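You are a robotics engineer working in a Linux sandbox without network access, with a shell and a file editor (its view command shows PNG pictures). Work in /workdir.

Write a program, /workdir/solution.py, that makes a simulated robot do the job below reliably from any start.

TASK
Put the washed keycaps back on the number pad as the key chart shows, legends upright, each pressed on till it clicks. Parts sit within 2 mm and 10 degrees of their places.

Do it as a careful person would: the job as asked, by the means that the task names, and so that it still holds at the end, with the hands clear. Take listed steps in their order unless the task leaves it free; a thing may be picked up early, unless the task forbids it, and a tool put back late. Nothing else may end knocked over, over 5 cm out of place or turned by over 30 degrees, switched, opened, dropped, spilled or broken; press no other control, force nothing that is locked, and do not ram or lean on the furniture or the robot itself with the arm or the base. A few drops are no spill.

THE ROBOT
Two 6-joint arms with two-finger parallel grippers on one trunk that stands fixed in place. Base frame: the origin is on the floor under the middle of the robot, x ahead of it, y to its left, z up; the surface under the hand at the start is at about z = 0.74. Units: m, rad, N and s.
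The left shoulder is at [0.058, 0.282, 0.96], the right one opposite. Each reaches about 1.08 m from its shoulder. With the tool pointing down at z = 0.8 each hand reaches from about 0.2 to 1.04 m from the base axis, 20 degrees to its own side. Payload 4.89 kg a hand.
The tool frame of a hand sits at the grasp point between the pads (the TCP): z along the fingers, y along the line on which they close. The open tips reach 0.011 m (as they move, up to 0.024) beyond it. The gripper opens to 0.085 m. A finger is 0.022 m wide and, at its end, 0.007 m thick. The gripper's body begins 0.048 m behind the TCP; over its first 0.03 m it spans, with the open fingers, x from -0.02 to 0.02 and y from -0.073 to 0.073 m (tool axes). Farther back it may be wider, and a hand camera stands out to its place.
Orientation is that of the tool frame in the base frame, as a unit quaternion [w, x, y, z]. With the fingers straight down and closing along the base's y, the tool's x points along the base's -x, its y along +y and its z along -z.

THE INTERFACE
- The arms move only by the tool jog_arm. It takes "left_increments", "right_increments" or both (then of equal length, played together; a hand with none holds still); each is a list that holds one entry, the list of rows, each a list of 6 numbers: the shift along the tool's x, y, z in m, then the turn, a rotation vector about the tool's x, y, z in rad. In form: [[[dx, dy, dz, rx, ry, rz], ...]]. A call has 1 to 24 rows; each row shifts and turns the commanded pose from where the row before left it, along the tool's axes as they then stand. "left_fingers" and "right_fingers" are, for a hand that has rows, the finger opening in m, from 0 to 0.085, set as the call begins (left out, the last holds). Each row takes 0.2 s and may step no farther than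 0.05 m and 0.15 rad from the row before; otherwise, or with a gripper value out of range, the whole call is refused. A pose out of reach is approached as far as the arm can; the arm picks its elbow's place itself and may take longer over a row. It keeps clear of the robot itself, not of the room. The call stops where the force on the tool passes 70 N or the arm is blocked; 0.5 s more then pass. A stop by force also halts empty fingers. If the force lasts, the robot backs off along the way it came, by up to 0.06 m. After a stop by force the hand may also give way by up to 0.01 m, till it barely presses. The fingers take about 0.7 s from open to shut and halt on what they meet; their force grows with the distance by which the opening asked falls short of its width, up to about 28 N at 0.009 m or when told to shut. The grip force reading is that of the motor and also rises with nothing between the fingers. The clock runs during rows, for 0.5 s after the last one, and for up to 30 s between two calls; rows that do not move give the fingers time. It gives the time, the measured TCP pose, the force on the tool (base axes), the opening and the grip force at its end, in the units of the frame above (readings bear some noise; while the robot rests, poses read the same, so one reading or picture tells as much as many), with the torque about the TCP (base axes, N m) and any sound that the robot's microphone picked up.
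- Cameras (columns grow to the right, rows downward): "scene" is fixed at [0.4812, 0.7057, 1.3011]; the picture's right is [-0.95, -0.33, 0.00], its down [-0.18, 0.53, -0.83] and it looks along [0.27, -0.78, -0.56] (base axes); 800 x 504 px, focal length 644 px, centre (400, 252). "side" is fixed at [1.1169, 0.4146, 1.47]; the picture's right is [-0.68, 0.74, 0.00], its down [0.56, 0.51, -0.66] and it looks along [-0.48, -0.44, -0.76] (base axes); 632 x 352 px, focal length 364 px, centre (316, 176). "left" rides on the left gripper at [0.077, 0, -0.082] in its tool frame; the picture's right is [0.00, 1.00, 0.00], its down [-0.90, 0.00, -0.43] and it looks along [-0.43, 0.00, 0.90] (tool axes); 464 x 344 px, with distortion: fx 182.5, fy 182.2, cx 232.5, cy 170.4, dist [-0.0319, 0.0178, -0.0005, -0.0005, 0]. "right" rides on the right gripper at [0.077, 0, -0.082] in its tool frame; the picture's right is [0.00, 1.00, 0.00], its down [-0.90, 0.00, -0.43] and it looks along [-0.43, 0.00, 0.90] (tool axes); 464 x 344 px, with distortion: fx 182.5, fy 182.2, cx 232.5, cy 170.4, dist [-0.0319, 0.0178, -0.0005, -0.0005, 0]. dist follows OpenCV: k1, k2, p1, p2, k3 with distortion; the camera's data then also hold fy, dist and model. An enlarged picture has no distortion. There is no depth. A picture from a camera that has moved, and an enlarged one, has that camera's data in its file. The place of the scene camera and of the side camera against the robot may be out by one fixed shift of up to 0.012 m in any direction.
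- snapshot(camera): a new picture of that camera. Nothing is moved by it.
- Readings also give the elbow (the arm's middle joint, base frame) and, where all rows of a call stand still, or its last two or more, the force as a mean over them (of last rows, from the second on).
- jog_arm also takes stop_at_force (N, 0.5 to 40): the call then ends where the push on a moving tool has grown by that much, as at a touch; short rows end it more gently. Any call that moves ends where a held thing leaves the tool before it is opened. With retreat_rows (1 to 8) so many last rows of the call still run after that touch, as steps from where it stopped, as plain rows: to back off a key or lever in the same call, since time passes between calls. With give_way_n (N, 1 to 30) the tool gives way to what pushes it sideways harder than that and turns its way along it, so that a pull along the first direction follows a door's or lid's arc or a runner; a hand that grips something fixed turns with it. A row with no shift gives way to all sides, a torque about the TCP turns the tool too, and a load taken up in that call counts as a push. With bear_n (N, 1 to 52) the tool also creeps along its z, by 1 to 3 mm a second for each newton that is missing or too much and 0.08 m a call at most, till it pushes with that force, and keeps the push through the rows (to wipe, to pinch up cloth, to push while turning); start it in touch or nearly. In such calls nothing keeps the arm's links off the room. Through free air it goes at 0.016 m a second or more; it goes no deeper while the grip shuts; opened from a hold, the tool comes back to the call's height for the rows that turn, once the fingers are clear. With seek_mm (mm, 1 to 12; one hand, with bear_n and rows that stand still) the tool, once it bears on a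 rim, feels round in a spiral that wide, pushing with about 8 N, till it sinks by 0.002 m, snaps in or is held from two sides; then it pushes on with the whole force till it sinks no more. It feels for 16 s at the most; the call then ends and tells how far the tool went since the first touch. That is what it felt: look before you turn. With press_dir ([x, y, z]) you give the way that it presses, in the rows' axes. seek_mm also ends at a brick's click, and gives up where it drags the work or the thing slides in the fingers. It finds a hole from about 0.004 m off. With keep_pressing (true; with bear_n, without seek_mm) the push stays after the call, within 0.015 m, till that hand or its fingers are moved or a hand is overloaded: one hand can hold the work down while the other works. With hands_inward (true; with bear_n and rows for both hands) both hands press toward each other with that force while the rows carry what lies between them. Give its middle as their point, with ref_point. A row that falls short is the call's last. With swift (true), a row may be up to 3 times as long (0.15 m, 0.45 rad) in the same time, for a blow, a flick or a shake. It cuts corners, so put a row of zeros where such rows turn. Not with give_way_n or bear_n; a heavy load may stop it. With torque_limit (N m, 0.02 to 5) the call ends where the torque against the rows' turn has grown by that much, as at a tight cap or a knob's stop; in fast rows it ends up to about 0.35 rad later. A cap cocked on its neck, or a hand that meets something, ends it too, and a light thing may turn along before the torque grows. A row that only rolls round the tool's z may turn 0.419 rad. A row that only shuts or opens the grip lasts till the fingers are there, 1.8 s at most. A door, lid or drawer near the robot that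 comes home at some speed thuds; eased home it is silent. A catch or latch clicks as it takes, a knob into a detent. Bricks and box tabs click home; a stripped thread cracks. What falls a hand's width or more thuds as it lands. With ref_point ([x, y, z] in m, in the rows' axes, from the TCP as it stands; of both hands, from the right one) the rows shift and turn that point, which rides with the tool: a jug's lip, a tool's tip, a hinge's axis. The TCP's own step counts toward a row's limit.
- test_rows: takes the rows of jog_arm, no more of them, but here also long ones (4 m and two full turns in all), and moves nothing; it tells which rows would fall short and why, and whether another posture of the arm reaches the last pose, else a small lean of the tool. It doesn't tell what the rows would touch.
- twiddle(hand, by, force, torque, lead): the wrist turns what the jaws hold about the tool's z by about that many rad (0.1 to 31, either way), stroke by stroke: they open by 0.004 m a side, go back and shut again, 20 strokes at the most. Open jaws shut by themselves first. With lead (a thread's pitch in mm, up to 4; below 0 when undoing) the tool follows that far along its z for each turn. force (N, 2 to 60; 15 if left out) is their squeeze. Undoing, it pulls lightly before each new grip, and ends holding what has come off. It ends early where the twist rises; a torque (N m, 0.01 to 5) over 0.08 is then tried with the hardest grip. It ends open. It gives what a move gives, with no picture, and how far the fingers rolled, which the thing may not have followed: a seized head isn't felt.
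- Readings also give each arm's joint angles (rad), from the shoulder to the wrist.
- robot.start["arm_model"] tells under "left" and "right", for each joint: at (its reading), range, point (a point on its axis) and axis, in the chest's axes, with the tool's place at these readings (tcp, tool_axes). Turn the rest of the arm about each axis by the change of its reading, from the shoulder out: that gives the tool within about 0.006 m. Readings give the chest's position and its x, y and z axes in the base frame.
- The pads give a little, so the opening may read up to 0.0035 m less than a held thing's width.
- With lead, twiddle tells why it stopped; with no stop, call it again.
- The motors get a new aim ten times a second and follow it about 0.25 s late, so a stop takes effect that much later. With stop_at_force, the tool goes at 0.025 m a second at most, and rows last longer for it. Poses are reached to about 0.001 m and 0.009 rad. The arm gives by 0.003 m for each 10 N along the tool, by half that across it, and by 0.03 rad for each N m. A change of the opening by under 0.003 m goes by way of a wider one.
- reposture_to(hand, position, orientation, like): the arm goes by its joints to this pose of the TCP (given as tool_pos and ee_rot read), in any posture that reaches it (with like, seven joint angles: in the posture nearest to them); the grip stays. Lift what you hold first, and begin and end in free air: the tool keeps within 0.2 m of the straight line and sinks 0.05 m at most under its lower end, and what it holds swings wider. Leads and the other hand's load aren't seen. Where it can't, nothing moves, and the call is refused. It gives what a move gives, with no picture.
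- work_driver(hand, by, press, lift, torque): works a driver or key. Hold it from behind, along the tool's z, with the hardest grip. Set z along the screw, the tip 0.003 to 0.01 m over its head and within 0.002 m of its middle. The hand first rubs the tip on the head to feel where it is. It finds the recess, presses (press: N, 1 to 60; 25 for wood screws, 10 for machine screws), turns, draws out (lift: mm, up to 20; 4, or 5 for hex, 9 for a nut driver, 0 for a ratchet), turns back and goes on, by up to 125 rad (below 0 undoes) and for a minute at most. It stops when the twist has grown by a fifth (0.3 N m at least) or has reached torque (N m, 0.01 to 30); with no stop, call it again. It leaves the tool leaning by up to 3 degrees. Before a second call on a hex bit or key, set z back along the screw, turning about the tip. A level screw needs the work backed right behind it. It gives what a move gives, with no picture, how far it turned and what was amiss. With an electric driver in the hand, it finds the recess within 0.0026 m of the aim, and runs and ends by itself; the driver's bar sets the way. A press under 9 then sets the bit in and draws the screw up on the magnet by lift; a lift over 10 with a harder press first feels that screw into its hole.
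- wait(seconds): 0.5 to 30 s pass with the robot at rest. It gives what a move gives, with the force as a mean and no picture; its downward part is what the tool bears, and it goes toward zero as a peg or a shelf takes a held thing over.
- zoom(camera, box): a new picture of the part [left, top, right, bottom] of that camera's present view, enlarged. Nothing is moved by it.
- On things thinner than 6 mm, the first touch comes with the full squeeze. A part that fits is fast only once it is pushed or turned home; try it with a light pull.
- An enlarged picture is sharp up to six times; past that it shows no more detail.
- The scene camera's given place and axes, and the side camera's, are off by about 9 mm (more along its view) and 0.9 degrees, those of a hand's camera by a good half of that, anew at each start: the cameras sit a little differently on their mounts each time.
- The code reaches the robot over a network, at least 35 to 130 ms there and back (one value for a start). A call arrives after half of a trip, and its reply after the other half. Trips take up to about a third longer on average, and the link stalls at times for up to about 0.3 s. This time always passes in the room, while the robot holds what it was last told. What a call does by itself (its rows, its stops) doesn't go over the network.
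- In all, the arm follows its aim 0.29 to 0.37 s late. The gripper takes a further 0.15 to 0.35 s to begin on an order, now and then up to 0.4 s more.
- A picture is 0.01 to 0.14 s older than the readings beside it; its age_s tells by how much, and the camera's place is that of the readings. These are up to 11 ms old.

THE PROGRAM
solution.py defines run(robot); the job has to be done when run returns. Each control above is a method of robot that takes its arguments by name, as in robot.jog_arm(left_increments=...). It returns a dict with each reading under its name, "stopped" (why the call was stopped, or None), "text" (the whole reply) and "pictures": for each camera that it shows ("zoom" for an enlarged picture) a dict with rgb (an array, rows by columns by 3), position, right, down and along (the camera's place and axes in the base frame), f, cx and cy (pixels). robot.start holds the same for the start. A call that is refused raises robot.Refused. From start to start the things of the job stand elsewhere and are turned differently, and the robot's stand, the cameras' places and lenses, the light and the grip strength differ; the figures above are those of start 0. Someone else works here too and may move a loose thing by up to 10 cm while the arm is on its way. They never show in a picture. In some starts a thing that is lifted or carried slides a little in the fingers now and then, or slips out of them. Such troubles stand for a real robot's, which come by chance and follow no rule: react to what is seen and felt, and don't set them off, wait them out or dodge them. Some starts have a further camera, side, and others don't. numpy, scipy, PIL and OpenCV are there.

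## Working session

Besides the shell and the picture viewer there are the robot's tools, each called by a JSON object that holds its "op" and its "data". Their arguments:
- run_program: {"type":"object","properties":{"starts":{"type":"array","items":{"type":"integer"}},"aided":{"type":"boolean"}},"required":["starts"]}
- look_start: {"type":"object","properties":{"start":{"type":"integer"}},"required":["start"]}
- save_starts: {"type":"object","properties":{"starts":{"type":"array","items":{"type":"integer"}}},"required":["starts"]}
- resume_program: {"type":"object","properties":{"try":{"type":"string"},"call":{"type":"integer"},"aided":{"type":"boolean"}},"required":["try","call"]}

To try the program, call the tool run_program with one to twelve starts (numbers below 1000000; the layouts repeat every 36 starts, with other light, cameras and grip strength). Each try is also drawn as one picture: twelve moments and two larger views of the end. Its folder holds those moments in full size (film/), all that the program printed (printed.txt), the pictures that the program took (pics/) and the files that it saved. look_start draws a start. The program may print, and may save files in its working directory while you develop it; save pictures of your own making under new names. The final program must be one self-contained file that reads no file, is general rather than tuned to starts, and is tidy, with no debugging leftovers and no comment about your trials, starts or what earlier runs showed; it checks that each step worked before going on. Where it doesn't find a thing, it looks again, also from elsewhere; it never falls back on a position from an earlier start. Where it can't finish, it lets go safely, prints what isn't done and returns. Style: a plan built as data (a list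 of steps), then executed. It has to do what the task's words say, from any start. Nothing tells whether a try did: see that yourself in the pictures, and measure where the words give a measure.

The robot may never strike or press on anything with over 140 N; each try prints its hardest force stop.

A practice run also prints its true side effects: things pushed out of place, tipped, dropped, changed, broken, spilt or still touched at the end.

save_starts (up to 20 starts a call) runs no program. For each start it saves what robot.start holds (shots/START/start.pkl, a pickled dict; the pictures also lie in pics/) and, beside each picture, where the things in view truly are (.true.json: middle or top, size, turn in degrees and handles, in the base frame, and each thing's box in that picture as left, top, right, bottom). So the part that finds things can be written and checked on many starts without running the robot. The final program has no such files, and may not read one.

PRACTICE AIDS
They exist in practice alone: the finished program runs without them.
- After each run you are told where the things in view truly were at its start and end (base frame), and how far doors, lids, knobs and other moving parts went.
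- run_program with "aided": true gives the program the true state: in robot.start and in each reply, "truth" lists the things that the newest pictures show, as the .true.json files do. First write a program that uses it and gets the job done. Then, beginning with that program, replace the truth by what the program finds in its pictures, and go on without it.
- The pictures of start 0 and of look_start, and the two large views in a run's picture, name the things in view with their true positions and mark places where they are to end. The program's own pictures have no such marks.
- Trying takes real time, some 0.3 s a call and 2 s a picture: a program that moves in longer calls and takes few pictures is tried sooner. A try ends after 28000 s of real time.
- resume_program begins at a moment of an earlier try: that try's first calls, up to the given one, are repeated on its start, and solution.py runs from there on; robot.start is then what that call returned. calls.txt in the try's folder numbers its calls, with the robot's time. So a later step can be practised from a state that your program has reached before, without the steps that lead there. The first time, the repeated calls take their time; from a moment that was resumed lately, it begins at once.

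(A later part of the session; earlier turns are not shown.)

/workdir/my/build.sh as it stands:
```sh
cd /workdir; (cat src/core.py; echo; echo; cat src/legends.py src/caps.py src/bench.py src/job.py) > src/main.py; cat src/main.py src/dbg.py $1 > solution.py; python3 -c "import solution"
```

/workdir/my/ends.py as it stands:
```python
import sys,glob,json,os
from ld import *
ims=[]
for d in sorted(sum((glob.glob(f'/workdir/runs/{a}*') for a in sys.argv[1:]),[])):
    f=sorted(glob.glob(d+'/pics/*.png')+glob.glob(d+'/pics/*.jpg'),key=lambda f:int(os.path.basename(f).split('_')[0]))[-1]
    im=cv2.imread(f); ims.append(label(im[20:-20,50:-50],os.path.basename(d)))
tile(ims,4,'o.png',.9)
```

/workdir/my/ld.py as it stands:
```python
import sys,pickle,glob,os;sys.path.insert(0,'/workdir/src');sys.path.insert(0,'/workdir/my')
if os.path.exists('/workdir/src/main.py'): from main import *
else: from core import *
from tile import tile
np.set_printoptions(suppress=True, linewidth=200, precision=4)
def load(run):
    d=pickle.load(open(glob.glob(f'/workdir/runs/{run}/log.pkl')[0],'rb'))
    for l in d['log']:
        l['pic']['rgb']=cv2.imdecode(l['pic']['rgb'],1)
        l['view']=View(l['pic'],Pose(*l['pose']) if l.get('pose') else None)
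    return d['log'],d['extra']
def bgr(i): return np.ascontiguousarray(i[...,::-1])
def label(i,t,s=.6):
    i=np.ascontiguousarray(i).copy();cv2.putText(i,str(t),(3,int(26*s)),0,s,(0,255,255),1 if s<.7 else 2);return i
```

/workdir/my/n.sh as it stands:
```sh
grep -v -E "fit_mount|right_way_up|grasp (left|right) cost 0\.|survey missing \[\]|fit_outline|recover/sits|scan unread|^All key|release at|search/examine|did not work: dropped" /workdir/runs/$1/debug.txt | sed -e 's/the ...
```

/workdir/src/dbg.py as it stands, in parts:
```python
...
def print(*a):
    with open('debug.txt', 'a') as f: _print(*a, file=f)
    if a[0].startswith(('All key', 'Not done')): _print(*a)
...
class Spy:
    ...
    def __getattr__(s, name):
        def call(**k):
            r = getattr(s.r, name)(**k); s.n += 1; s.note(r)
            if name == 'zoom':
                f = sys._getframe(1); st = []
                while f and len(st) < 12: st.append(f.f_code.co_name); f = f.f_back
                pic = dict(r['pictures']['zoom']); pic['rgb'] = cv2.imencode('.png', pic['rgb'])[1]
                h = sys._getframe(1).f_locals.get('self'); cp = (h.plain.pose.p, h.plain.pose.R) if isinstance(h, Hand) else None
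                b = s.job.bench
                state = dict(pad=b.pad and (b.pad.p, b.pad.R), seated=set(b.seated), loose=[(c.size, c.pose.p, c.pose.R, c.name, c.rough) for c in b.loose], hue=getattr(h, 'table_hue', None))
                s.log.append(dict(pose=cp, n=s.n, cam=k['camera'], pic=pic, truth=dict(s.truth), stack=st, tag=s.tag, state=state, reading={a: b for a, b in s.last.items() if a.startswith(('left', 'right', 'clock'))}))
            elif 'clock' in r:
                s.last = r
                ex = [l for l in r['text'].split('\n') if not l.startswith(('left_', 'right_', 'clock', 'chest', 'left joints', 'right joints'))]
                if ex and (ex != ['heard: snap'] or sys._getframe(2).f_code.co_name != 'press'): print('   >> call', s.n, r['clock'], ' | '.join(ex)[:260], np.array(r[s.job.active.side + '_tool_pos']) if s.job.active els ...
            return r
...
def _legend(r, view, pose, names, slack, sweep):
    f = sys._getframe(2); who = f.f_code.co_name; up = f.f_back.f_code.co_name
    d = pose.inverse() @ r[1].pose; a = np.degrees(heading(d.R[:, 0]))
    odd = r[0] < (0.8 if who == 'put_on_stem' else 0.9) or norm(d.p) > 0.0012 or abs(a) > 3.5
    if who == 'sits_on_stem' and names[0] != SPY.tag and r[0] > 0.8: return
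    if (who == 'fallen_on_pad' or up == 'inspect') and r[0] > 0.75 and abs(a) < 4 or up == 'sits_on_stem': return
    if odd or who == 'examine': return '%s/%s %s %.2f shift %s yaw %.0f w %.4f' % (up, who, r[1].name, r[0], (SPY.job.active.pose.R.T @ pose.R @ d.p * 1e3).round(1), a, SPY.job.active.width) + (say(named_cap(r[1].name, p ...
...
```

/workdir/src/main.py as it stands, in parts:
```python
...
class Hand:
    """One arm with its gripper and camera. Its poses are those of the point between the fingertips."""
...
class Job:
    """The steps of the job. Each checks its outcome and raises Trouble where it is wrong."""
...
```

{"op": "run_program", "data": {"starts": [36,37,41,43,45,46,47,48,51,52,53,101]}}

```text
start 36: the program ran to its end; ended at 736 s after 402 calls; force stops 0; side effects: none; picture: runs/033_start36/film.png
truly, at the start (base frame, m): num lock keycap middle [0.717, -0.088, 0.746], turned 136.0 degrees; divide keycap middle [0.686, 0.257, 0.746], turned -179.0 degrees; times keycap middle [0.869, -0.073, 0.746], turned -175.0 degrees; minus keycap middle [0.767, 0.261, 0.746], turned -158.0 degrees; one keycap middle [0.729, 0.314, 0.746], turned 148.0 degrees; two keycap middle [0.769, 0.313, 0.746], turned -112.0 degrees; three keycap middle [0.799, -0.022, 0.746], turned 136.0 degrees; four keycap middle [0.683, -0.015, 0.746], turned 127.0 degrees; five keycap middle [0.879, -0.172, 0.746], turned 39.0 degrees; six keycap middle [0.687, 0.044, 0.746], turned 92.0 degrees; seven keycap middle [0.94, 0.039, 0.746], turned 52.0 degrees; eight keycap middle [0.722, 0.096, 0.746], turned -39.0 degrees; nine keycap middle [0.651, -0.059, 0.746], turned -58.0 degrees; plus keycap middle [0.632, 0.289, 0.746], turned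 49.0 degrees; enter keycap middle [0.708, 0.149, 0.746], turned 118.0 degrees; zero keycap middle [0.766, 0.196, 0.746], turned 56.0 degrees
truly, at the end (base frame, m): num lock keycap middle [0.859, 0.118, 0.771], turned -89.0 degrees; divide keycap middle [0.859, 0.099, 0.771], turned -90.0 degrees; times keycap middle [0.859, 0.08, 0.771], turned -89.0 degrees; minus keycap middle [0.859, 0.061, 0.771], turned -90.0 degrees; one keycap middle [0.801, 0.118, 0.771], turned -90.0 degrees; two keycap middle [0.801, 0.099, 0.771], turned -89.0 degrees; three keycap middle [0.801, 0.08, 0.771], turned -88.0 degrees; four keycap middle [0.82, 0.118, 0.771], turned -90.0 degrees; five keycap middle [0.82, 0.099, 0.771], turned -89.0 degrees; six keycap middle [0.82, 0.08, 0.771], turned -91.0 degrees; seven keycap middle [0.84, 0.118, 0.771], turned -87.0 degrees; eight keycap middle [0.84, 0.099, 0.771], turned -90.0 degrees; nine keycap middle [0.84, 0.08, 0.771], turned -90.0 degrees; plus keycap middle [0.83, 0.061, 0.771], turned -88.0 degrees; enter keycap middle [0.792, 0.061, 0.771], turned -89.0 degrees; zero keycap middle [0.782, 0.109, 0.771], turned -90.0 degrees
All keycaps are clicked on.

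start 37: the program ran to its end; ended at 740 s after 388 calls; force stops 0; side effects: none; picture: runs/033_start37/film.png
truly, at the start (base frame, m): num lock keycap middle [0.752, -0.023, 0.746], turned -153.0 degrees; divide keycap middle [0.924, 0.017, 0.746], turned -56.0 degrees; times keycap middle [0.746, -0.074, 0.746], turned 158.0 degrees; minus keycap middle [0.956, 0.189, 0.746], turned -144.0 degrees; one keycap middle [0.797, -0.051, 0.746], turned -50.0 degrees; two keycap middle [0.756, 0.205, 0.746], turned 161.0 degrees; three keycap middle [0.706, 0.058, 0.746], turned 136.0 degrees; four keycap middle [0.654, -0.06, 0.746], turned 48.0 degrees; five keycap middle [0.721, 0.017, 0.746], turned -9.0 degrees; six keycap middle [0.734, 0.144, 0.746], turned 128.0 degrees; seven keycap middle [0.667, 0.047, 0.746], turned 91.0 degrees; eight keycap middle [0.637, -0.008, 0.746], turned 115.0 degrees; nine keycap middle [0.931, -0.058, 0.746], turned 53.0 degrees; plus keycap middle [0.856, -0.077, 0.746], turned -105.0 degrees; enter keycap middle [0.856, 0.172, 0.746], turned 152.0 degrees; zero keycap middle [0.868, -0.002, 0.746], turned -150.0 degrees
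truly, at the end (base frame, m): num lock keycap middle [0.858, 0.118, 0.771], turned -89.0 degrees; divide keycap middle [0.858, 0.099, 0.771], turned -90.0 degrees; times keycap middle [0.858, 0.08, 0.771], turned -90.0 degrees; minus keycap middle [0.858, 0.061, 0.771], turned -90.0 degrees; one keycap middle [0.801, 0.119, 0.771], turned -90.0 degrees; two keycap middle [0.801, 0.099, 0.771], turned -89.0 degrees; three keycap middle [0.801, 0.08, 0.771], turned -91.0 degrees; four keycap middle [0.82, 0.119, 0.771], turned -91.0 degrees; five keycap middle [0.82, 0.099, 0.771], turned -89.0 degrees; six keycap middle [0.82, 0.08, 0.771], turned -91.0 degrees; seven keycap middle [0.839, 0.118, 0.771], turned -91.0 degrees; eight keycap middle [0.839, 0.099, 0.771], turned -90.0 degrees; nine keycap middle [0.839, 0.08, 0.771], turned -92.0 degrees; plus keycap middle [0.83, 0.061, 0.771], turned -90.0 degrees; enter keycap middle [0.792, 0.061, 0.771], turned -90.0 degrees; zero keycap middle [0.782, 0.109, 0.771], turned -91.0 degrees
All keycaps are clicked on.

start 41: the program ran to its end; ended at 844 s after 459 calls; force stops 0; side effects: none; picture: runs/033_start41/film.png
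truly, at the start (base frame, m): num lock keycap middle [0.857, -0.25, 0.746], turned 76.0 degrees; divide keycap middle [0.923, 0.099, 0.746], turned -69.0 degrees; times keycap middle [0.819, 0.152, 0.746], turned 117.0 degrees; minus keycap middle [0.69, 0.001, 0.746], turned -86.0 degrees; one keycap middle [0.872, -0.053, 0.746], turned 47.0 degrees; two keycap middle [0.79, -0.126, 0.746], turned -102.0 degrees; three keycap middle [0.633, 0.204, 0.746], turned -25.0 degrees; four keycap middle [0.969, 0.19, 0.746], turned -30.0 degrees; five keycap middle [0.911, -0.234, 0.746], turned -35.0 degrees; six keycap middle [0.682, 0.199, 0.746], turned 5.0 degrees; seven keycap middle [0.871, 0.148, 0.746], turned 150.0 degrees; eight keycap middle [0.794, -0.041, 0.746], turned 105.0 degrees; nine keycap middle [0.667, -0.09, 0.746], turned 41.0 degrees; plus keycap middle [0.745, -0.052, 0.746], turned 52.0 degrees; enter keycap middle [0.837, 0.244, 0.746], turned -49.0 degrees; zero keycap middle [0.651, 0.047, 0.746], turned -171.0 degrees
truly, at the end (base frame, m): num lock keycap middle [0.858, 0.069, 0.771], turned -90.0 degrees; divide keycap middle [0.858, 0.05, 0.771], turned -89.0 degrees; times keycap middle [0.858, 0.03, 0.771], turned -90.0 degrees; minus keycap middle [0.858, 0.011, 0.771], turned -91.0 degrees; one keycap middle [0.801, 0.069, 0.771], turned -89.0 degrees; two keycap middle [0.801, 0.05, 0.771], turned -90.0 degrees; three keycap middle [0.801, 0.031, 0.771], turned -90.0 degrees; four keycap middle [0.82, 0.069, 0.771], turned -90.0 degrees; five keycap middle [0.82, 0.05, 0.771], turned -90.0 degrees; six keycap middle [0.82, 0.031, 0.771], turned -90.0 degrees; seven keycap middle [0.839, 0.069, 0.771], turned -90.0 degrees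; eight keycap middle [0.839, 0.05, 0.771], turned -88.0 degrees; nine keycap middle [0.839, 0.031, 0.771], turned -90.0 degrees; plus keycap middle [0.83, 0.012, 0.771], turned -90.0 degrees; enter keycap middle [0.792, 0.012, 0.771], turned -90.0 degrees; zero keycap middle [0.782, 0.059, 0.771], turned -90.0 degrees
All keycaps are clicked on.

start 43: the program ran to its end; ended at 943 s after 496 calls; force stops 0; side effects: none; picture: runs/033_start43/film.png
truly, at the start (base frame, m): num lock keycap middle [0.805, -0.199, 0.746], turned 61.0 degrees; divide keycap middle [0.989, 0.081, 0.746], turned 12.0 degrees; times keycap middle [0.936, -0.178, 0.746], turned -131.0 degrees; minus keycap middle [0.728, 0.022, 0.746], turned -98.0 degrees; one keycap middle [0.75, 0.071, 0.746], turned 173.0 degrees; two keycap middle [0.783, -0.067, 0.746], turned 109.0 degrees; three keycap middle [0.779, 0.232, 0.746], turned 128.0 degrees; four keycap middle [0.978, -0.018, 0.746], turned -43.0 degrees; five keycap middle [0.801, -0.109, 0.746], turned -169.0 degrees; six keycap middle [0.788, 0.081, 0.746], turned 119.0 degrees; seven keycap middle [0.89, 0.117, 0.746], turned -14.0 degrees; eight keycap middle [0.681, -0.057, 0.746], turned -3.0 degrees; nine keycap middle [0.814, 0.17, 0.746], turned -70.0 degrees; plus keycap middle [0.844, 0.245, 0.746], turned -155.0 degrees; enter keycap middle [0.917, 0.201, 0.746], turned -177.0 degrees; zero keycap middle [0.873, -0.122, 0.746], turned -148.0 degrees
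truly, at the end (base frame, m): num lock keycap middle [0.909, 0.069, 0.771], turned -89.0 degrees; divide keycap middle [0.909, 0.05, 0.771], turned -88.0 degrees; times keycap middle [0.909, 0.031, 0.771], turned -87.0 degrees; minus keycap middle [0.909, 0.012, 0.771], turned -88.0 degrees; one keycap middle [0.851, 0.069, 0.771], turned -90.0 degrees; two keycap middle [0.851, 0.05, 0.771], turned -93.0 degrees; three keycap middle [0.851, 0.031, 0.771], turned -88.0 degrees; four keycap middle [0.871, 0.069, 0.771], turned -88.0 degrees; five keycap middle [0.871, 0.05, 0.771], turned -89.0 degrees; six keycap middle [0.87, 0.031, 0.771], turned -90.0 degrees; seven keycap middle [0.89, 0.069, 0.771], turned -89.0 degrees; eight keycap middle [0.89, 0.05, 0.771], turned -90.0 degrees; nine keycap middle [0.89, 0.031, 0.771], turned -90.0 degrees; plus keycap middle [0.88, 0.012, 0.771], turned -93.0 degrees; enter keycap middle [0.842, 0.012, 0.771], turned -90.0 degrees; zero keycap middle [0.832, 0.059, 0.771], turned -90.0 degrees
All keycaps are clicked on.

start 45: the program ran to its end; ended at 742 s after 411 calls; force stops 0; side effects: none; picture: runs/033_start45/film.png
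truly, at the start (base frame, m): num lock keycap middle [0.684, 0.044, 0.746], turned -74.0 degrees; divide keycap middle [0.823, 0.116, 0.746], turned -108.0 degrees; times keycap middle [0.732, 0.002, 0.746], turned -138.0 degrees; minus keycap middle [0.774, 0.259, 0.746], turned 90.0 degrees; one keycap middle [0.915, 0.014, 0.746], turned 144.0 degrees; two keycap middle [0.821, -0.122, 0.746], turned 53.0 degrees; three keycap middle [0.696, 0.291, 0.746], turned 9.0 degrees; four keycap middle [0.72, 0.184, 0.746], turned 52.0 degrees; five keycap middle [0.839, -0.167, 0.746], turned 137.0 degrees; six keycap middle [0.701, 0.094, 0.746], turned -173.0 degrees; seven keycap middle [0.852, 0.211, 0.746], turned 59.0 degrees; eight keycap middle [0.892, 0.19, 0.746], turned -151.0 degrees; nine keycap middle [0.679, -0.165, 0.746], turned -112.0 degrees; plus keycap middle [0.624, -0.079, 0.746], turned 44.0 degrees; enter keycap middle [0.665, 0.176, 0.746], turned 28.0 degrees; zero keycap middle [0.706, -0.103, 0.746], turned -2.0 degrees
truly, at the end (base frame, m): num lock keycap middle [0.859, 0.068, 0.771], turned -91.0 degrees; divide keycap middle [0.859, 0.049, 0.771], turned -91.0 degrees; times keycap middle [0.859, 0.03, 0.771], turned -91.0 degrees; minus keycap middle [0.859, 0.011, 0.771], turned -88.0 degrees; one keycap middle [0.801, 0.069, 0.771], turned -95.0 degrees; two keycap middle [0.801, 0.05, 0.771], turned -90.0 degrees; three keycap middle [0.801, 0.03, 0.771], turned -87.0 degrees; four keycap middle [0.821, 0.069, 0.771], turned -90.0 degrees; five keycap middle [0.82, 0.05, 0.771], turned -87.0 degrees; six keycap middle [0.82, 0.03, 0.771], turned -90.0 degrees; seven keycap middle [0.84, 0.069, 0.771], turned -90.0 degrees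; eight keycap middle [0.84, 0.049, 0.771], turned -90.0 degrees; nine keycap middle [0.839, 0.03, 0.771], turned -90.0 degrees; plus keycap middle [0.83, 0.011, 0.771], turned -93.0 degrees; enter keycap middle [0.792, 0.011, 0.771], turned -91.0 degrees; zero keycap middle [0.782, 0.059, 0.771], turned -90.0 degrees
All keycaps are clicked on.

start 46: the program ran to its end; ended at 722 s after 393 calls; force stops 0; side effects: none; picture: runs/033_start46/film.png
truly, at the start (base frame, m): num lock keycap middle [0.722, 0.07, 0.746], turned -145.0 degrees; divide keycap middle [0.854, 0.336, 0.746], turned 174.0 degrees; times keycap middle [0.751, -0.058, 0.746], turned 49.0 degrees; minus keycap middle [0.76, 0.039, 0.746], turned -3.0 degrees; one keycap middle [0.845, 0.293, 0.746], turned 139.0 degrees; two keycap middle [0.923, -0.06, 0.746], turned 22.0 degrees; three keycap middle [0.801, 0.031, 0.746], turned 108.0 degrees; four keycap middle [0.774, 0.343, 0.746], turned -139.0 degrees; five keycap middle [0.696, 0.344, 0.746], turned -102.0 degrees; six keycap middle [0.765, 0.26, 0.746], turned 178.0 degrees; seven keycap middle [0.886, 0.287, 0.746], turned 144.0 degrees; eight keycap middle [0.808, -0.144, 0.746], turned -131.0 degrees; nine keycap middle [0.852, -0.106, 0.746], turned -140.0 degrees; plus keycap middle [0.868, -0.051, 0.746], turned 27.0 degrees; enter keycap middle [0.663, 0.262, 0.746], turned 53.0 degrees; zero keycap middle [0.666, 0.201, 0.746], turned 132.0 degrees
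truly, at the end (base frame, m): num lock keycap middle [0.859, 0.169, 0.771], turned -90.0 degrees; divide keycap middle [0.859, 0.149, 0.771], turned -93.0 degrees; times keycap middle [0.859, 0.13, 0.771], turned -90.0 degrees; minus keycap middle [0.859, 0.111, 0.771], turned -90.0 degrees; one keycap middle [0.801, 0.169, 0.771], turned -90.0 degrees; two keycap middle [0.801, 0.15, 0.771], turned -89.0 degrees; three keycap middle [0.801, 0.13, 0.771], turned -90.0 degrees; four keycap middle [0.82, 0.169, 0.771], turned -90.0 degrees; five keycap middle [0.82, 0.149, 0.771], turned -90.0 degrees; six keycap middle [0.82, 0.13, 0.771], turned -90.0 degrees; seven keycap middle [0.839, 0.169, 0.771], turned -90.0 degrees; eight keycap middle [0.839, 0.149, 0.771], turned -88.0 degrees; nine keycap middle [0.839, 0.13, 0.771], turned -89.0 degrees; plus keycap middle [0.83, 0.111, 0.771], turned -90.0 degrees; enter keycap middle [0.792, 0.111, 0.771], turned -91.0 degrees; zero keycap middle [0.782, 0.159, 0.771], turned -90.0 degrees
All keycaps are clicked on.

start 47: the program ran to its end; ended at 775 s after 424 calls; force stops 0; side effects: none; picture: runs/033_start47/film.png
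truly, at the start (base frame, m): num lock keycap middle [0.902, -0.113, 0.746], turned 169.0 degrees; divide keycap middle [0.818, 0.22, 0.746], turned -178.0 degrees; times keycap middle [0.845, 0.111, 0.746], turned 11.0 degrees; minus keycap middle [0.694, 0.074, 0.746], turned -147.0 degrees; one keycap middle [0.912, 0.132, 0.746], turned 24.0 degrees; two keycap middle [0.747, -0.06, 0.746], turned 70.0 degrees; three keycap middle [0.862, 0.155, 0.746], turned -30.0 degrees; four keycap middle [0.99, -0.01, 0.746], turned -100.0 degrees; five keycap middle [0.739, 0.056, 0.746], turned 82.0 degrees; six keycap middle [0.801, -0.052, 0.746], turned -20.0 degrees; seven keycap middle [0.844, -0.128, 0.746], turned -154.0 degrees; eight keycap middle [0.789, -0.188, 0.746], turned 106.0 degrees; nine keycap middle [0.922, -0.253, 0.746], turned 163.0 degrees; plus keycap middle [0.979, 0.079, 0.746], turned 81.0 degrees; enter keycap middle [0.746, 0.153, 0.746], turned 144.0 degrees; zero keycap middle [0.684, 0.148, 0.746], turned 150.0 degrees
truly, at the end (base frame, m): num lock keycap middle [0.908, 0.069, 0.771], turned -89.0 degrees; divide keycap middle [0.908, 0.05, 0.771], turned -90.0 degrees; times keycap middle [0.908, 0.03, 0.771], turned -91.0 degrees; minus keycap middle [0.908, 0.011, 0.771], turned -90.0 degrees; one keycap middle [0.851, 0.069, 0.771], turned -90.0 degrees; two keycap middle [0.851, 0.05, 0.771], turned -91.0 degrees; three keycap middle [0.851, 0.03, 0.771], turned -92.0 degrees; four keycap middle [0.87, 0.069, 0.771], turned -90.0 degrees; five keycap middle [0.87, 0.05, 0.771], turned -90.0 degrees; six keycap middle [0.87, 0.03, 0.771], turned -90.0 degrees; seven keycap middle [0.889, 0.069, 0.771], turned -90.0 degrees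; eight keycap middle [0.889, 0.05, 0.771], turned -96.0 degrees; nine keycap middle [0.889, 0.03, 0.771], turned -90.0 degrees; plus keycap middle [0.88, 0.011, 0.771], turned -90.0 degrees; enter keycap middle [0.842, 0.011, 0.771], turned -91.0 degrees; zero keycap middle [0.832, 0.059, 0.771], turned -89.0 degrees
All keycaps are clicked on.

start 48: the program ran to its end; ended at 1028 s after 541 calls; force stops 0; side effects: none; picture: runs/033_start48/film.png
truly, at the start (base frame, m): num lock keycap middle [0.91, -0.157, 0.746], turned 26.0 degrees; divide keycap middle [0.795, 0.229, 0.746], turned 96.0 degrees; times keycap middle [0.736, 0.011, 0.746], turned -11.0 degrees; minus keycap middle [0.814, 0.175, 0.746], turned 81.0 degrees; one keycap middle [0.935, 0.134, 0.746], turned 151.0 degrees; two keycap middle [0.783, -0.14, 0.746], turned 127.0 degrees; three keycap middle [0.625, -0.004, 0.746], turned -154.0 degrees; four keycap middle [0.876, 0.123, 0.746], turned 87.0 degrees; five keycap middle [0.699, -0.015, 0.746], turned -172.0 degrees; six keycap middle [0.93, 0.072, 0.746], turned -85.0 degrees; seven keycap middle [0.817, -0.075, 0.746], turned 147.0 degrees; eight keycap middle [0.775, -0.031, 0.746], turned -82.0 degrees; nine keycap middle [0.875, -0.233, 0.746], turned -44.0 degrees; plus keycap middle [0.669, 0.245, 0.746], turned -145.0 degrees; enter keycap middle [0.871, -0.068, 0.746], turned 63.0 degrees; zero keycap middle [0.719, -0.166, 0.746], turned -5.0 degrees
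truly, at the end (base frame, m): num lock keycap middle [0.859, 0.069, 0.771], turned -90.0 degrees; divide keycap middle [0.859, 0.05, 0.771], turned -91.0 degrees; times keycap middle [0.859, 0.031, 0.771], turned -90.0 degrees; minus keycap middle [0.859, 0.012, 0.771], turned -86.0 degrees; one keycap middle [0.801, 0.069, 0.771], turned -90.0 degrees; two keycap middle [0.801, 0.05, 0.771], turned -90.0 degrees; three keycap middle [0.801, 0.031, 0.771], turned -91.0 degrees; four keycap middle [0.821, 0.069, 0.771], turned -87.0 degrees; five keycap middle [0.82, 0.05, 0.771], turned -90.0 degrees; six keycap middle [0.82, 0.031, 0.771], turned -89.0 degrees; seven keycap middle [0.84, 0.069, 0.771], turned -91.0 degrees; eight keycap middle [0.84, 0.05, 0.771], turned -90.0 degrees; nine keycap middle [0.84, 0.031, 0.771], turned -89.0 degrees; plus keycap middle [0.83, 0.012, 0.771], turned -86.0 degrees; enter keycap middle [0.792, 0.012, 0.771], turned -90.0 degrees; zero keycap middle [0.782, 0.059, 0.771], turned -90.0 degrees
All keycaps are clicked on.

start 51: the program ran to its end; ended at 757 s after 414 calls; force stops 0; side effects: none; picture: runs/033_start51/film.png
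truly, at the start (base frame, m): num lock keycap middle [0.65, -0.014, 0.746], turned -95.0 degrees; divide keycap middle [0.731, 0.268, 0.746], turned 31.0 degrees; times keycap middle [0.915, 0.238, 0.746], turned 140.0 degrees; minus keycap middle [0.734, 0.14, 0.746], turned -88.0 degrees; one keycap middle [0.85, 0.189, 0.746], turned -124.0 degrees; two keycap middle [0.652, 0.063, 0.746], turned -70.0 degrees; three keycap middle [0.803, 0.16, 0.746], turned -175.0 degrees; four keycap middle [0.677, 0.168, 0.746], turned -67.0 degrees; five keycap middle [0.787, -0.151, 0.746], turned 40.0 degrees; six keycap middle [0.798, 0.2, 0.746], turned 43.0 degrees; seven keycap middle [0.932, 0.286, 0.746], turned 113.0 degrees; eight keycap middle [0.957, -0.023, 0.746], turned -123.0 degrees; nine keycap middle [0.848, -0.048, 0.746], turned -108.0 degrees; plus keycap middle [0.719, -0.007, 0.746], turned 19.0 degrees; enter keycap middle [0.737, 0.19, 0.746], turned 131.0 degrees; zero keycap middle [0.82, -0.09, 0.746], turned 170.0 degrees
truly, at the end (base frame, m): num lock keycap middle [0.859, 0.118, 0.771], turned -89.0 degrees; divide keycap middle [0.858, 0.099, 0.771], turned -90.0 degrees; times keycap middle [0.858, 0.08, 0.771], turned -90.0 degrees; minus keycap middle [0.858, 0.061, 0.771], turned -90.0 degrees; one keycap middle [0.801, 0.119, 0.771], turned -90.0 degrees; two keycap middle [0.801, 0.099, 0.771], turned -90.0 degrees; three keycap middle [0.801, 0.08, 0.771], turned -90.0 degrees; four keycap middle [0.82, 0.119, 0.771], turned -92.0 degrees; five keycap middle [0.82, 0.099, 0.771], turned -88.0 degrees; six keycap middle [0.82, 0.08, 0.771], turned -90.0 degrees; seven keycap middle [0.839, 0.118, 0.771], turned -90.0 degrees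; eight keycap middle [0.839, 0.099, 0.771], turned -90.0 degrees; nine keycap middle [0.839, 0.08, 0.771], turned -90.0 degrees; plus keycap middle [0.83, 0.061, 0.771], turned -90.0 degrees; enter keycap middle [0.792, 0.061, 0.771], turned -90.0 degrees; zero keycap middle [0.782, 0.109, 0.771], turned -91.0 degrees
All keycaps are clicked on.

start 52: the program ran to its end; ended at 764 s after 416 calls; force stops 0; side effects: none; picture: runs/033_start52/film.png
truly, at the start (base frame, m): num lock keycap middle [0.894, -0.099, 0.746], turned -114.0 degrees; divide keycap middle [0.797, 0.252, 0.746], turned -40.0 degrees; times keycap middle [0.826, -0.129, 0.746], turned 25.0 degrees; minus keycap middle [0.909, 0.11, 0.746], turned -116.0 degrees; one keycap middle [0.811, -0.042, 0.746], turned -65.0 degrees; two keycap middle [0.925, 0.155, 0.746], turned -115.0 degrees; three keycap middle [0.871, -0.018, 0.746], turned 169.0 degrees; four keycap middle [0.764, 0.295, 0.746], turned -88.0 degrees; five keycap middle [0.72, 0.147, 0.746], turned 56.0 degrees; six keycap middle [0.66, 0.062, 0.746], turned -73.0 degrees; seven keycap middle [0.784, -0.127, 0.746], turned 146.0 degrees; eight keycap middle [0.74, 0.228, 0.746], turned -26.0 degrees; nine keycap middle [0.877, 0.163, 0.746], turned 131.0 degrees; plus keycap middle [0.684, 0.276, 0.746], turned -149.0 degrees; enter keycap middle [0.844, 0.203, 0.746], turned -96.0 degrees; zero keycap middle [0.724, 0.053, 0.746], turned 126.0 degrees
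truly, at the end (base frame, m): num lock keycap middle [0.859, 0.119, 0.771], turned -90.0 degrees; divide keycap middle [0.859, 0.099, 0.771], turned -90.0 degrees; times keycap middle [0.859, 0.08, 0.771], turned -90.0 degrees; minus keycap middle [0.859, 0.061, 0.771], turned -91.0 degrees; one keycap middle [0.801, 0.119, 0.771], turned -91.0 degrees; two keycap middle [0.801, 0.099, 0.771], turned -90.0 degrees; three keycap middle [0.801, 0.08, 0.771], turned -90.0 degrees; four keycap middle [0.82, 0.119, 0.771], turned -90.0 degrees; five keycap middle [0.82, 0.099, 0.771], turned -91.0 degrees; six keycap middle [0.82, 0.08, 0.771], turned -91.0 degrees; seven keycap middle [0.84, 0.119, 0.771], turned -90.0 degrees; eight keycap middle [0.84, 0.099, 0.771], turned -89.0 degrees; nine keycap middle [0.84, 0.08, 0.771], turned -90.0 degrees; plus keycap middle [0.83, 0.061, 0.771], turned -91.0 degrees; enter keycap middle [0.792, 0.061, 0.771], turned -91.0 degrees; zero keycap middle [0.782, 0.109, 0.771], turned -89.0 degrees
All keycaps are clicked on.

start 53: the program ran to its end; ended at 749 s after 405 calls; force stops 0; side effects: none; picture: runs/033_start53/film.png
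truly, at the start (base frame, m): num lock keycap middle [0.781, -0.235, 0.746], turned -106.0 degrees; divide keycap middle [0.655, 0.045, 0.746], turned -37.0 degrees; times keycap middle [0.883, -0.032, 0.746], turned -118.0 degrees; minus keycap middle [0.726, -0.053, 0.746], turned -53.0 degrees; one keycap middle [0.63, 0.111, 0.746], turned -1.0 degrees; two keycap middle [0.851, -0.086, 0.746], turned -161.0 degrees; three keycap middle [0.937, 0.063, 0.746], turned -28.0 degrees; four keycap middle [0.833, -0.13, 0.746], turned -151.0 degrees; five keycap middle [0.684, 0.125, 0.746], turned 110.0 degrees; six keycap middle [0.913, 0.188, 0.746], turned -99.0 degrees; seven keycap middle [0.712, 0.26, 0.746], turned -146.0 degrees; eight keycap middle [0.808, -0.067, 0.746], turned 25.0 degrees; nine keycap middle [0.875, -0.161, 0.746], turned 151.0 degrees; plus keycap middle [0.804, 0.152, 0.746], turned 13.0 degrees; enter keycap middle [0.803, -0.187, 0.746], turned 11.0 degrees; zero keycap middle [0.695, -0.202, 0.746], turned -147.0 degrees
truly, at the end (base frame, m): num lock keycap middle [0.858, 0.069, 0.771], turned -90.0 degrees; divide keycap middle [0.858, 0.05, 0.771], turned -90.0 degrees; times keycap middle [0.858, 0.03, 0.771], turned -93.0 degrees; minus keycap middle [0.858, 0.011, 0.771], turned -90.0 degrees; one keycap middle [0.801, 0.069, 0.771], turned -90.0 degrees; two keycap middle [0.801, 0.05, 0.771], turned -89.0 degrees; three keycap middle [0.801, 0.03, 0.771], turned -91.0 degrees; four keycap middle [0.82, 0.069, 0.771], turned -90.0 degrees; five keycap middle [0.82, 0.05, 0.771], turned -90.0 degrees; six keycap middle [0.82, 0.03, 0.771], turned -90.0 degrees; seven keycap middle [0.839, 0.069, 0.771], turned -90.0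 degrees; eight keycap middle [0.839, 0.05, 0.771], turned -90.0 degrees; nine keycap middle [0.839, 0.03, 0.771], turned -90.0 degrees; plus keycap middle [0.83, 0.011, 0.771], turned -90.0 degrees; enter keycap middle [0.792, 0.011, 0.771], turned -89.0 degrees; zero keycap middle [0.782, 0.059, 0.771], turned -90.0 degrees
All keycaps are clicked on.

start 101: the program ran to its end; ended at 850 s after 451 calls; force stops 0; side effects: none; picture: runs/033_start101/film.png
truly, at the start (base frame, m): num lock keycap middle [0.95, 0.096, 0.746], turned -1.0 degrees; divide keycap middle [0.82, 0.184, 0.746], turned -136.0 degrees; times keycap middle [0.917, -0.15, 0.746], turned 40.0 degrees; minus keycap middle [0.739, -0.001, 0.746], turned 133.0 degrees; one keycap middle [0.712, 0.106, 0.746], turned -178.0 degrees; two keycap middle [0.814, 0.252, 0.746], turned 170.0 degrees; three keycap middle [0.786, -0.006, 0.746], turned 50.0 degrees; four keycap middle [0.751, 0.211, 0.746], turned -175.0 degrees; five keycap middle [0.907, -0.071, 0.746], turned -126.0 degrees; six keycap middle [0.85, -0.038, 0.746], turned -110.0 degrees; seven keycap middle [0.7, 0.046, 0.746], turned 23.0 degrees; eight keycap middle [0.915, -0.03, 0.746], turned -151.0 degrees; nine keycap middle [0.986, 0.106, 0.746], turned -90.0 degrees; plus keycap middle [1.034, 0.276, 0.746], turned -167.0 degrees; enter keycap middle [0.731, 0.26, 0.746], turned 98.0 degrees; zero keycap middle [0.782, 0.092, 0.746], turned -21.0 degrees
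truly, at the end (base frame, m): num lock keycap middle [0.908, 0.118, 0.771], turned -89.0 degrees; divide keycap middle [0.908, 0.099, 0.771], turned -89.0 degrees; times keycap middle [0.908, 0.08, 0.771], turned -89.0 degrees; minus keycap middle [0.908, 0.061, 0.771], turned -90.0 degrees; one keycap middle [0.851, 0.118, 0.771], turned -90.0 degrees; two keycap middle [0.851, 0.099, 0.771], turned -90.0 degrees; three keycap middle [0.851, 0.08, 0.771], turned -91.0 degrees; four keycap middle [0.87, 0.118, 0.771], turned -89.0 degrees; five keycap middle [0.87, 0.099, 0.771], turned -88.0 degrees; six keycap middle [0.87, 0.08, 0.771], turned -91.0 degrees; seven keycap middle [0.889, 0.118, 0.771], turned -91.0 degrees; eight keycap middle [0.889, 0.099, 0.771], turned -90.0 degrees; nine keycap middle [0.889, 0.08, 0.771], turned -90.0 degrees; plus keycap middle [0.88, 0.061, 0.771], turned -90.0 degrees; enter keycap middle [0.842, 0.061, 0.771], turned -90.0 degrees; zero keycap middle [0.832, 0.109, 0.771], turned -90.0 degrees
All keycaps are clicked on.
```

```bash
cd /workdir; for s in 36 37 41 43 45 46 47 48 51 52 53 101; do echo "== $s"; sh my/n.sh 033_start$s 150 | grep -v "^real"; done; cd my; python3 ends.py 031; cp o.png o31.png; python3 ends.py 033; python3 -c "
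import cv2,numpy as np
a,b=cv2.imread('o31.png'),cv2.imread('o.png'); print(a.shape,b.shape); cv2.imwrite('v2.png',np.vstack([a,b]))"
```

```text
== 36
   158 grasp left cost 1.1 tilt 0.24 w 0.0159 F 3.1 held [ 0.1  0.  -3. ] 7 at [0.94  0.04  0.746] lean 0
   168 find_legend put_on_stem/sits_on_stem 7 0.99 shift [-0.6 -0.3 -0.2] yaw 4 w 0.0222
   184 find_legend put_on_stem/sits_on_stem 8 0.99 shift [-1.   0.8 -0. ] yaw -0 w 0.0213
   201 find_legend put_on_stem/sits_on_stem 9 0.99 shift [-1.3  0.6 -0. ] yaw -1 w 0.0211
== 37
   105 find_legend put_on_stem/sits_on_stem / 0.99 shift [-1.3  0.   0.3] yaw 0 w 0.0210
   127 find_legend put_on_stem/sits_on_stem x 0.99 shift [-1.3 -0.1 -0. ] yaw 1 w 0.0226
   190 grasp right cost 1.6 tilt -0.14 w 0.0167 F 3.3 held [-5.7 -0.  -7.4] 9 at [ 0.93  -0.058  0.746] lean 0
   275 find_legend put_on_stem/sits_on_stem 1 0.99 shift [-1.2  0.3 -0. ] yaw 1 w 0.0211
== 41
   230 find_legend put_on_stem/sits_on_stem 4 0.99 shift [-1.2  0.5  0.1] yaw 0 w 0.0208
   247 find_legend put_on_stem/sits_on_stem 5 0.99 shift [-1.3  0.2 -0. ] yaw 0 w 0.0224
   319 find_legend run/put_on_stem 3 0.98 shift [1.2 0.1 0. ] yaw 1 w 0.0149
   >> call 383 702.5 stopped in row 1 (right hand): the held thing left the tool;  [0.8299 0.0129 0.8294]
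put_on_stem + did not work: stopped in row 1 (right hand): the held thing left the tool; 
   >> call 402 742.3 stopped in row 7 (right hand): the held thing left the tool;  [0.8288 0.0102 0.8304]
put_on_stem + did not work: stopped in row 7 (right hand): the held thing left the tool; 
== 43
   113 grasp left cost 1.9 tilt -0.38 w 0.0169 F 5.8 held [-2.   0.  -5.8] / at [0.989 0.081 0.746] lean 0
   164 find_legend put_on_stem/sits_on_stem x 0.99 shift [-1.3  0.3  0.3] yaw 3 w 0.0220
   168 find_legend inspect/sits_on_stem x 0.96 shift [ 0.7 -0.5  0.1] yaw 4 w 0.0401
   184 find_legend put_on_stem/sits_on_stem - 0.99 shift [-1.1  0.5  0.2] yaw 3 w 0.0219
   235 find_legend put_on_stem/sits_on_stem 9 0.99 shift [-1.6  0.2  0.1] yaw -0 w 0.0225
   246 grasp right cost 2.3 tilt -0.38 w 0.0164 F 5.6 held [-6.5  0.  -4.3] 4 at [ 0.979 -0.018  0.746] lean 0
   266 find_legend put_on_stem/sits_on_stem 4 0.99 shift [-1.4  0.1 -0. ] yaw 2 w 0.0212
   281 find_legend put_on_stem/sits_on_stem 5 0.99 shift [-1.2 -0.6  0.1] yaw 1 w 0.0220
   >> call 307 570.1 stopped in row 8 (left hand): the held thing left the tool;  [0.7506 0.071  0.8301]
put_on_stem 1 did not work: stopped in row 8 (left hand): the held thing left the tool; 
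   316 find_legend new/fallen_on_pad x 0.98 shift [-0.5 -0.4  0. ] yaw 4 w 0.0402
   322 find_legend new/examine 1 0.70 shift [ 0.6  9.7 -0. ] yaw -109 w 0.0402
   322 examine None at [0.768 0.063 0.748] lean 97
   329 grasp right cost 3.5 tilt 0.90 w 0.0176 F 6.1 held [-6.5  0.  -3.2] None at [0.768 0.063 0.748] lean 97
   >> call 377 723.5 stopped in row 23 (left hand): the held thing left the tool;  [0.8274 0.0973 0.8283]
put_on_stem 3 did not work: stopped in row 23 (left hand): the held thing left the tool; 
   >> call 391 747.2 stopped in row 8 (left hand): the held thing left the tool;  [0.8182 0.1285 0.8298]
put_on_stem 3 did not work: stopped in row 8 (left hand): the held thing left the tool; 
   433 find_legend put_on_stem/sits_on_stem 0 0.99 shift [-1.  -0.8  0. ] yaw -0 w 0.0220
   473 find_legend put_on_stem/sits_on_stem + 1.00 shift [-0.9 -0.8 -0.1] yaw -3 w 0.0395
== 45
   197 find_legend put_on_stem/sits_on_stem 9 0.99 shift [-1.2 -0.4  0. ] yaw -1 w 0.0218
take 1 did not work: the fingers did not get the cap
   280 find_legend put_on_stem/sits_on_stem 1 0.99 shift [-0.4  0.1  0. ] yaw -5 w 0.0222
   285 find_legend inspect/sits_on_stem 1 0.98 shift [-0.3 -1.   0. ] yaw -5 w 0.0399
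== 46
   274 grasp right cost 1.3 tilt -0.13 w 0.0165 F 5.1 held [-0.6 -0.  -8.2] 2 at [ 0.923 -0.059  0.746] lean 0
== 47
   193 find_legend put_on_stem/sits_on_stem 8 1.00 shift [-0.2 -0.3 -0.1] yaw -6 w 0.0219
   197 find_legend inspect/sits_on_stem 8 0.97 shift [ 0.2 -0.1  0. ] yaw -6 w 0.0403
   219 grasp left cost 2.6 tilt -0.51 w 0.0160 F 4.5 held [-1.9  0.  -3.5] 4 at [ 0.99  -0.01   0.746] lean 0
   367 find_legend put_on_stem/sits_on_stem Del 0.99 shift [-1.4 -0.1 -0. ] yaw 1 w 0.0212
   376 grasp left cost 1.8 tilt -0.26 w 0.0167 F 4.5 held [-6.4  0.  -5.7] + at [0.979 0.078 0.746] lean 0
== 48
make_ready Num did not work: the fingers did not get the cap
   >> call 123 204.6 stopped in row 11 (left hand): the held thing left the tool;  [0.8146 0.1746 0.8304]
put_on_stem / did not work: stopped in row 11 (left hand): the held thing left the tool; 
   140 find_legend new/examine / 0.76 shift [ 0.7 -8.4 -0. ] yaw 84 w 0.0400
   140 examine None at [0.856 0.144 0.748] lean 97
   144 grasp left cost 2.6 tilt -0.77 w 0.0178 F 3.9 held [ 5.6  0.  -3.2] None at [0.856 0.143 0.748] lean 97
   168 find_legend put_on_stem/sits_on_stem / 0.99 shift [-1.6  0.5  0. ] yaw -1 w 0.0223
   211 find_legend put_on_stem/sits_on_stem - 1.00 shift [-0.3 -0.1  0. ] yaw 5 w 0.0211
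   216 find_legend inspect/sits_on_stem - 0.98 shift [-0.5 -0.6  0. ] yaw 5 w 0.0400
   >> call 260 482.0 stopped in row 11 (right hand): the held thing left the tool;  [ 0.8442 -0.0683  0.8301]
put_on_stem 9 did not work: stopped in row 11 (right hand): the held thing left the tool; 
   280 find_legend put_on_stem/sits_on_stem 9 0.99 shift [-1.5  0.5  0. ] yaw 1 w 0.0211
   305 find_legend put_on_stem/sits_on_stem 4 1.00 shift [-1.2 -0.4 -0. ] yaw 3 w 0.0209
   324 find_legend put_on_stem/sits_on_stem 5 0.99 shift [-1.2 -0.5 -0. ] yaw 0 w 0.0214
   339 find_legend put_on_stem/sits_on_stem 6 0.99 shift [-1.4  1.   0.2] yaw 2 w 0.0220
   354 find_legend put_on_stem/sits_on_stem 1 0.99 shift [-1.9 -0.2  0.2] yaw 0 w 0.0213
   >> call 369 680.9 stopped in row 6 (right hand): the held thing left the tool;  [0.8021 0.0495 0.8177]
put_on_stem 2 did not work: stopped in row 6 (right hand): the held thing left the tool; 
   378 find_legend new/fallen_on_pad - 0.98 shift [-0.5 -0.6 -0. ] yaw 5 w 0.0403
   378 fallen_on_pad None rough [20. 22.] at [0.801 0.043 0.776] lean 0
   382 grasp left cost 2.4 tilt 0.00 w 0.0153 F 7.7 held [ 0.4 -0.  -3.4] None rough [20. 22.] at [0.801 0.043 0.776] lean 0
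   >> call 384 723.4 stopped in row 19 (left hand): the force on the tool changed by as much as was asked; the commanded pose now lies on the row's li
   >> call 411 771.5 stopped in row 7 (left hand): the held thing left the tool;  [0.6504 0.0008 0.8296]
put_on_stem 3 did not work: stopped in row 7 (left hand): the held thing left the tool; 
   420 find_legend new/fallen_on_pad - 0.98 shift [-0.7 -0.6  0. ] yaw 5 w 0.0398
   426 find_legend new/examine 3 0.52 shift [ 6.6 -5.9  0. ] yaw 13 w 0.0398
   426 examine None at [ 0.609 -0.017  0.748] lean 97
   430 grasp left cost 2.0 tilt -0.38 w 0.0174 F 5.5 held [ 9.  -0.  -5.5] None at [ 0.609 -0.016  0.748] lean 97
   449 find_legend put_on_stem/sits_on_stem 3 1.00 shift [-1.   0.9 -0. ] yaw -1 w 0.0217
   491 find_legend put_on_stem/sits_on_stem Del 0.98 shift [-1.3  0.9  0. ] yaw -2 w 0.0216
   513 find_legend put_on_stem/sits_on_stem + 0.99 shift [-1.5 -0.3  0. ] yaw 3 w 0.0401
== 51
   182 grasp left cost 1.9 tilt -0.39 w 0.0162 F 8.4 held [-2.   0.  -5.4] 8 at [ 0.957 -0.023  0.746] lean 0
take 9 did not work: the fingers did not get the cap
   231 find_legend put_on_stem/sits_on_stem 9 0.99 shift [-1.4 -0.3  0.2] yaw -0 w 0.0214
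== 52
take 8 did not work: the fingers did not get the cap
== 53
   86 find_legend put_on_stem/sits_on_stem Num 0.98 shift [-1.2 -0.1  0.1] yaw 1 w 0.0207
take 4 did not work: the fingers did not get the cap
   304 find_legend put_on_stem/sits_on_stem 2 0.99 shift [-1.4 -0.2  0. ] yaw 1 w 0.0211
   321 find_legend put_on_stem/sits_on_stem 3 0.99 shift [-1.4  0.3  0.2] yaw -1 w 0.0210
== 101
   >> call 119 191.8 stopped in row 23 (right hand): the force on the tool changed by as much as was asked; the commanded pose now lies on the row's l
   193 grasp right cost 1.3 tilt -0.13 w 0.0164 F 6.3 held [-0.7  0.  -7.3] 8 at [ 0.915 -0.031  0.746] lean 0
   223 grasp left cost 1.8 tilt -0.26 w 0.0165 F 15.6 held [-7.1  0.  -5.7] 9 at [0.986 0.106 0.746] lean 0
   375 grasp right cost 2.6 tilt -0.51 w 0.0166 F 5.5 held [-1.8  0.  -3.3] Del at [0.98  0.017 0.746] lean 0
   403 grasp left cost 1.9 tilt -0.39 w 0.0352 F 6.7 held [-2.6 -0.  -6.1] + at [1.034 0.276 0.746] lean 0
(832, 1310, 3) (832, 1310, 3)
```

View /workdir/my/v2.png

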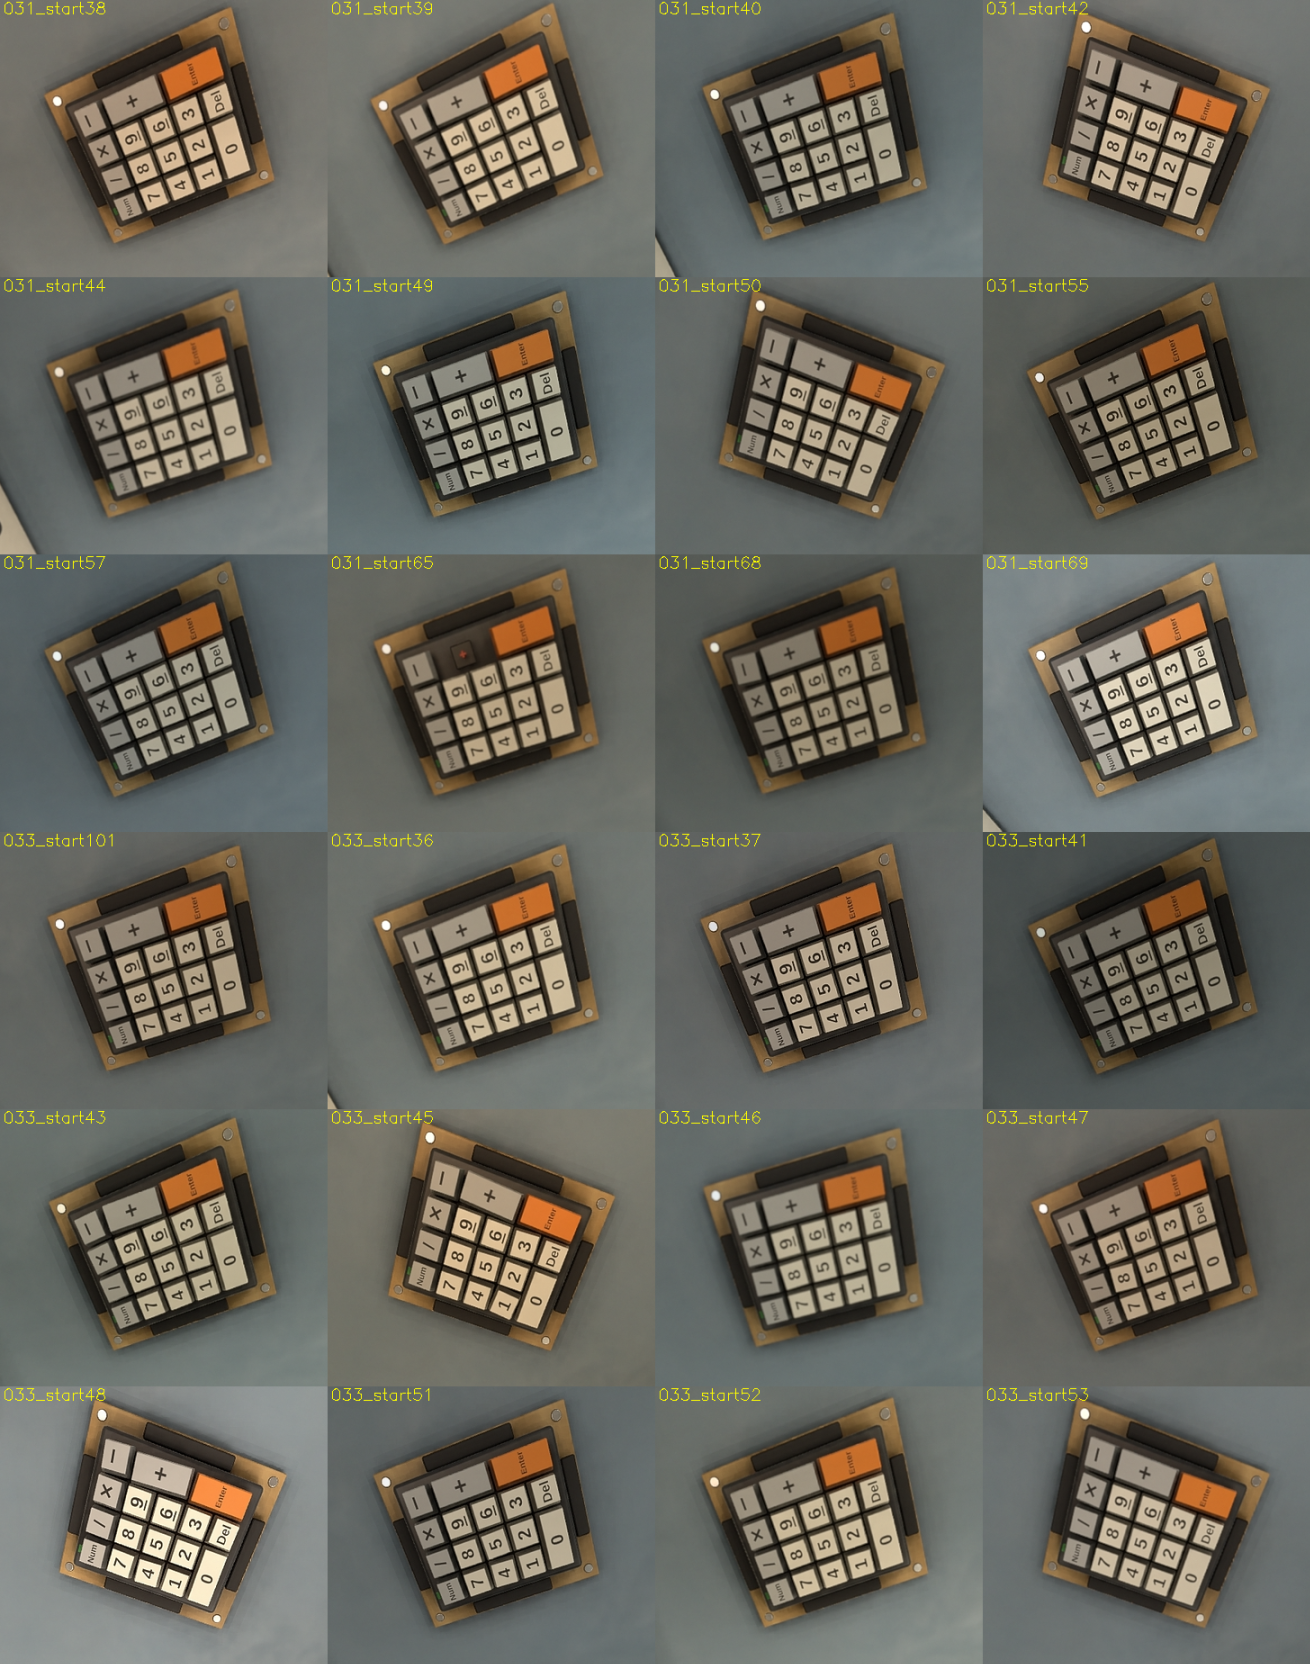

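```bash
cd /workdir; cat >> src/dbg.py <<'EOF'
_move0 = Hand.move
HIST = []
def move0(h, *g, **k):
    t = SPY.last['clock']; r = _move0(h, *g, **k)
    HIST.append('ask %s dt %.1f w %.4f F %.1f' % (k.get('fingers') and round(k['fingers'], 4), SPY.last['clock'] - t, h.width, h.reading[h.side + '_finger_force']))
    return r
Hand.move = move0
_grasp0 = Job.grasp
def grasp0(job, cap, grip):
    try:
        r = _grasp0(job, cap, grip); SPY.extra.setdefault('grasps', []).append(HIST[-2:]); return r
    except Trouble:
        print('   grasp failed', round(grip.width, 4), ' | '.join(HIST[-3:])); raise
Job.grasp = grasp0
EOF
sed -i "s/sys._getframe(2).f_code.co_name != 'press'/sys._getframe(3).f_code.co_name != 'press'/; s/or norm(d.p) > 0.0012 or abs(a) > 3.5/or norm(d.p) > (0.0017 if who == 'sits_on_stem' else 0.0012) or abs(a) > 4.5/" src/dbg.py; sh my/build.sh; cp src/main.py old/main_f.py
```

```text
(no output)
```

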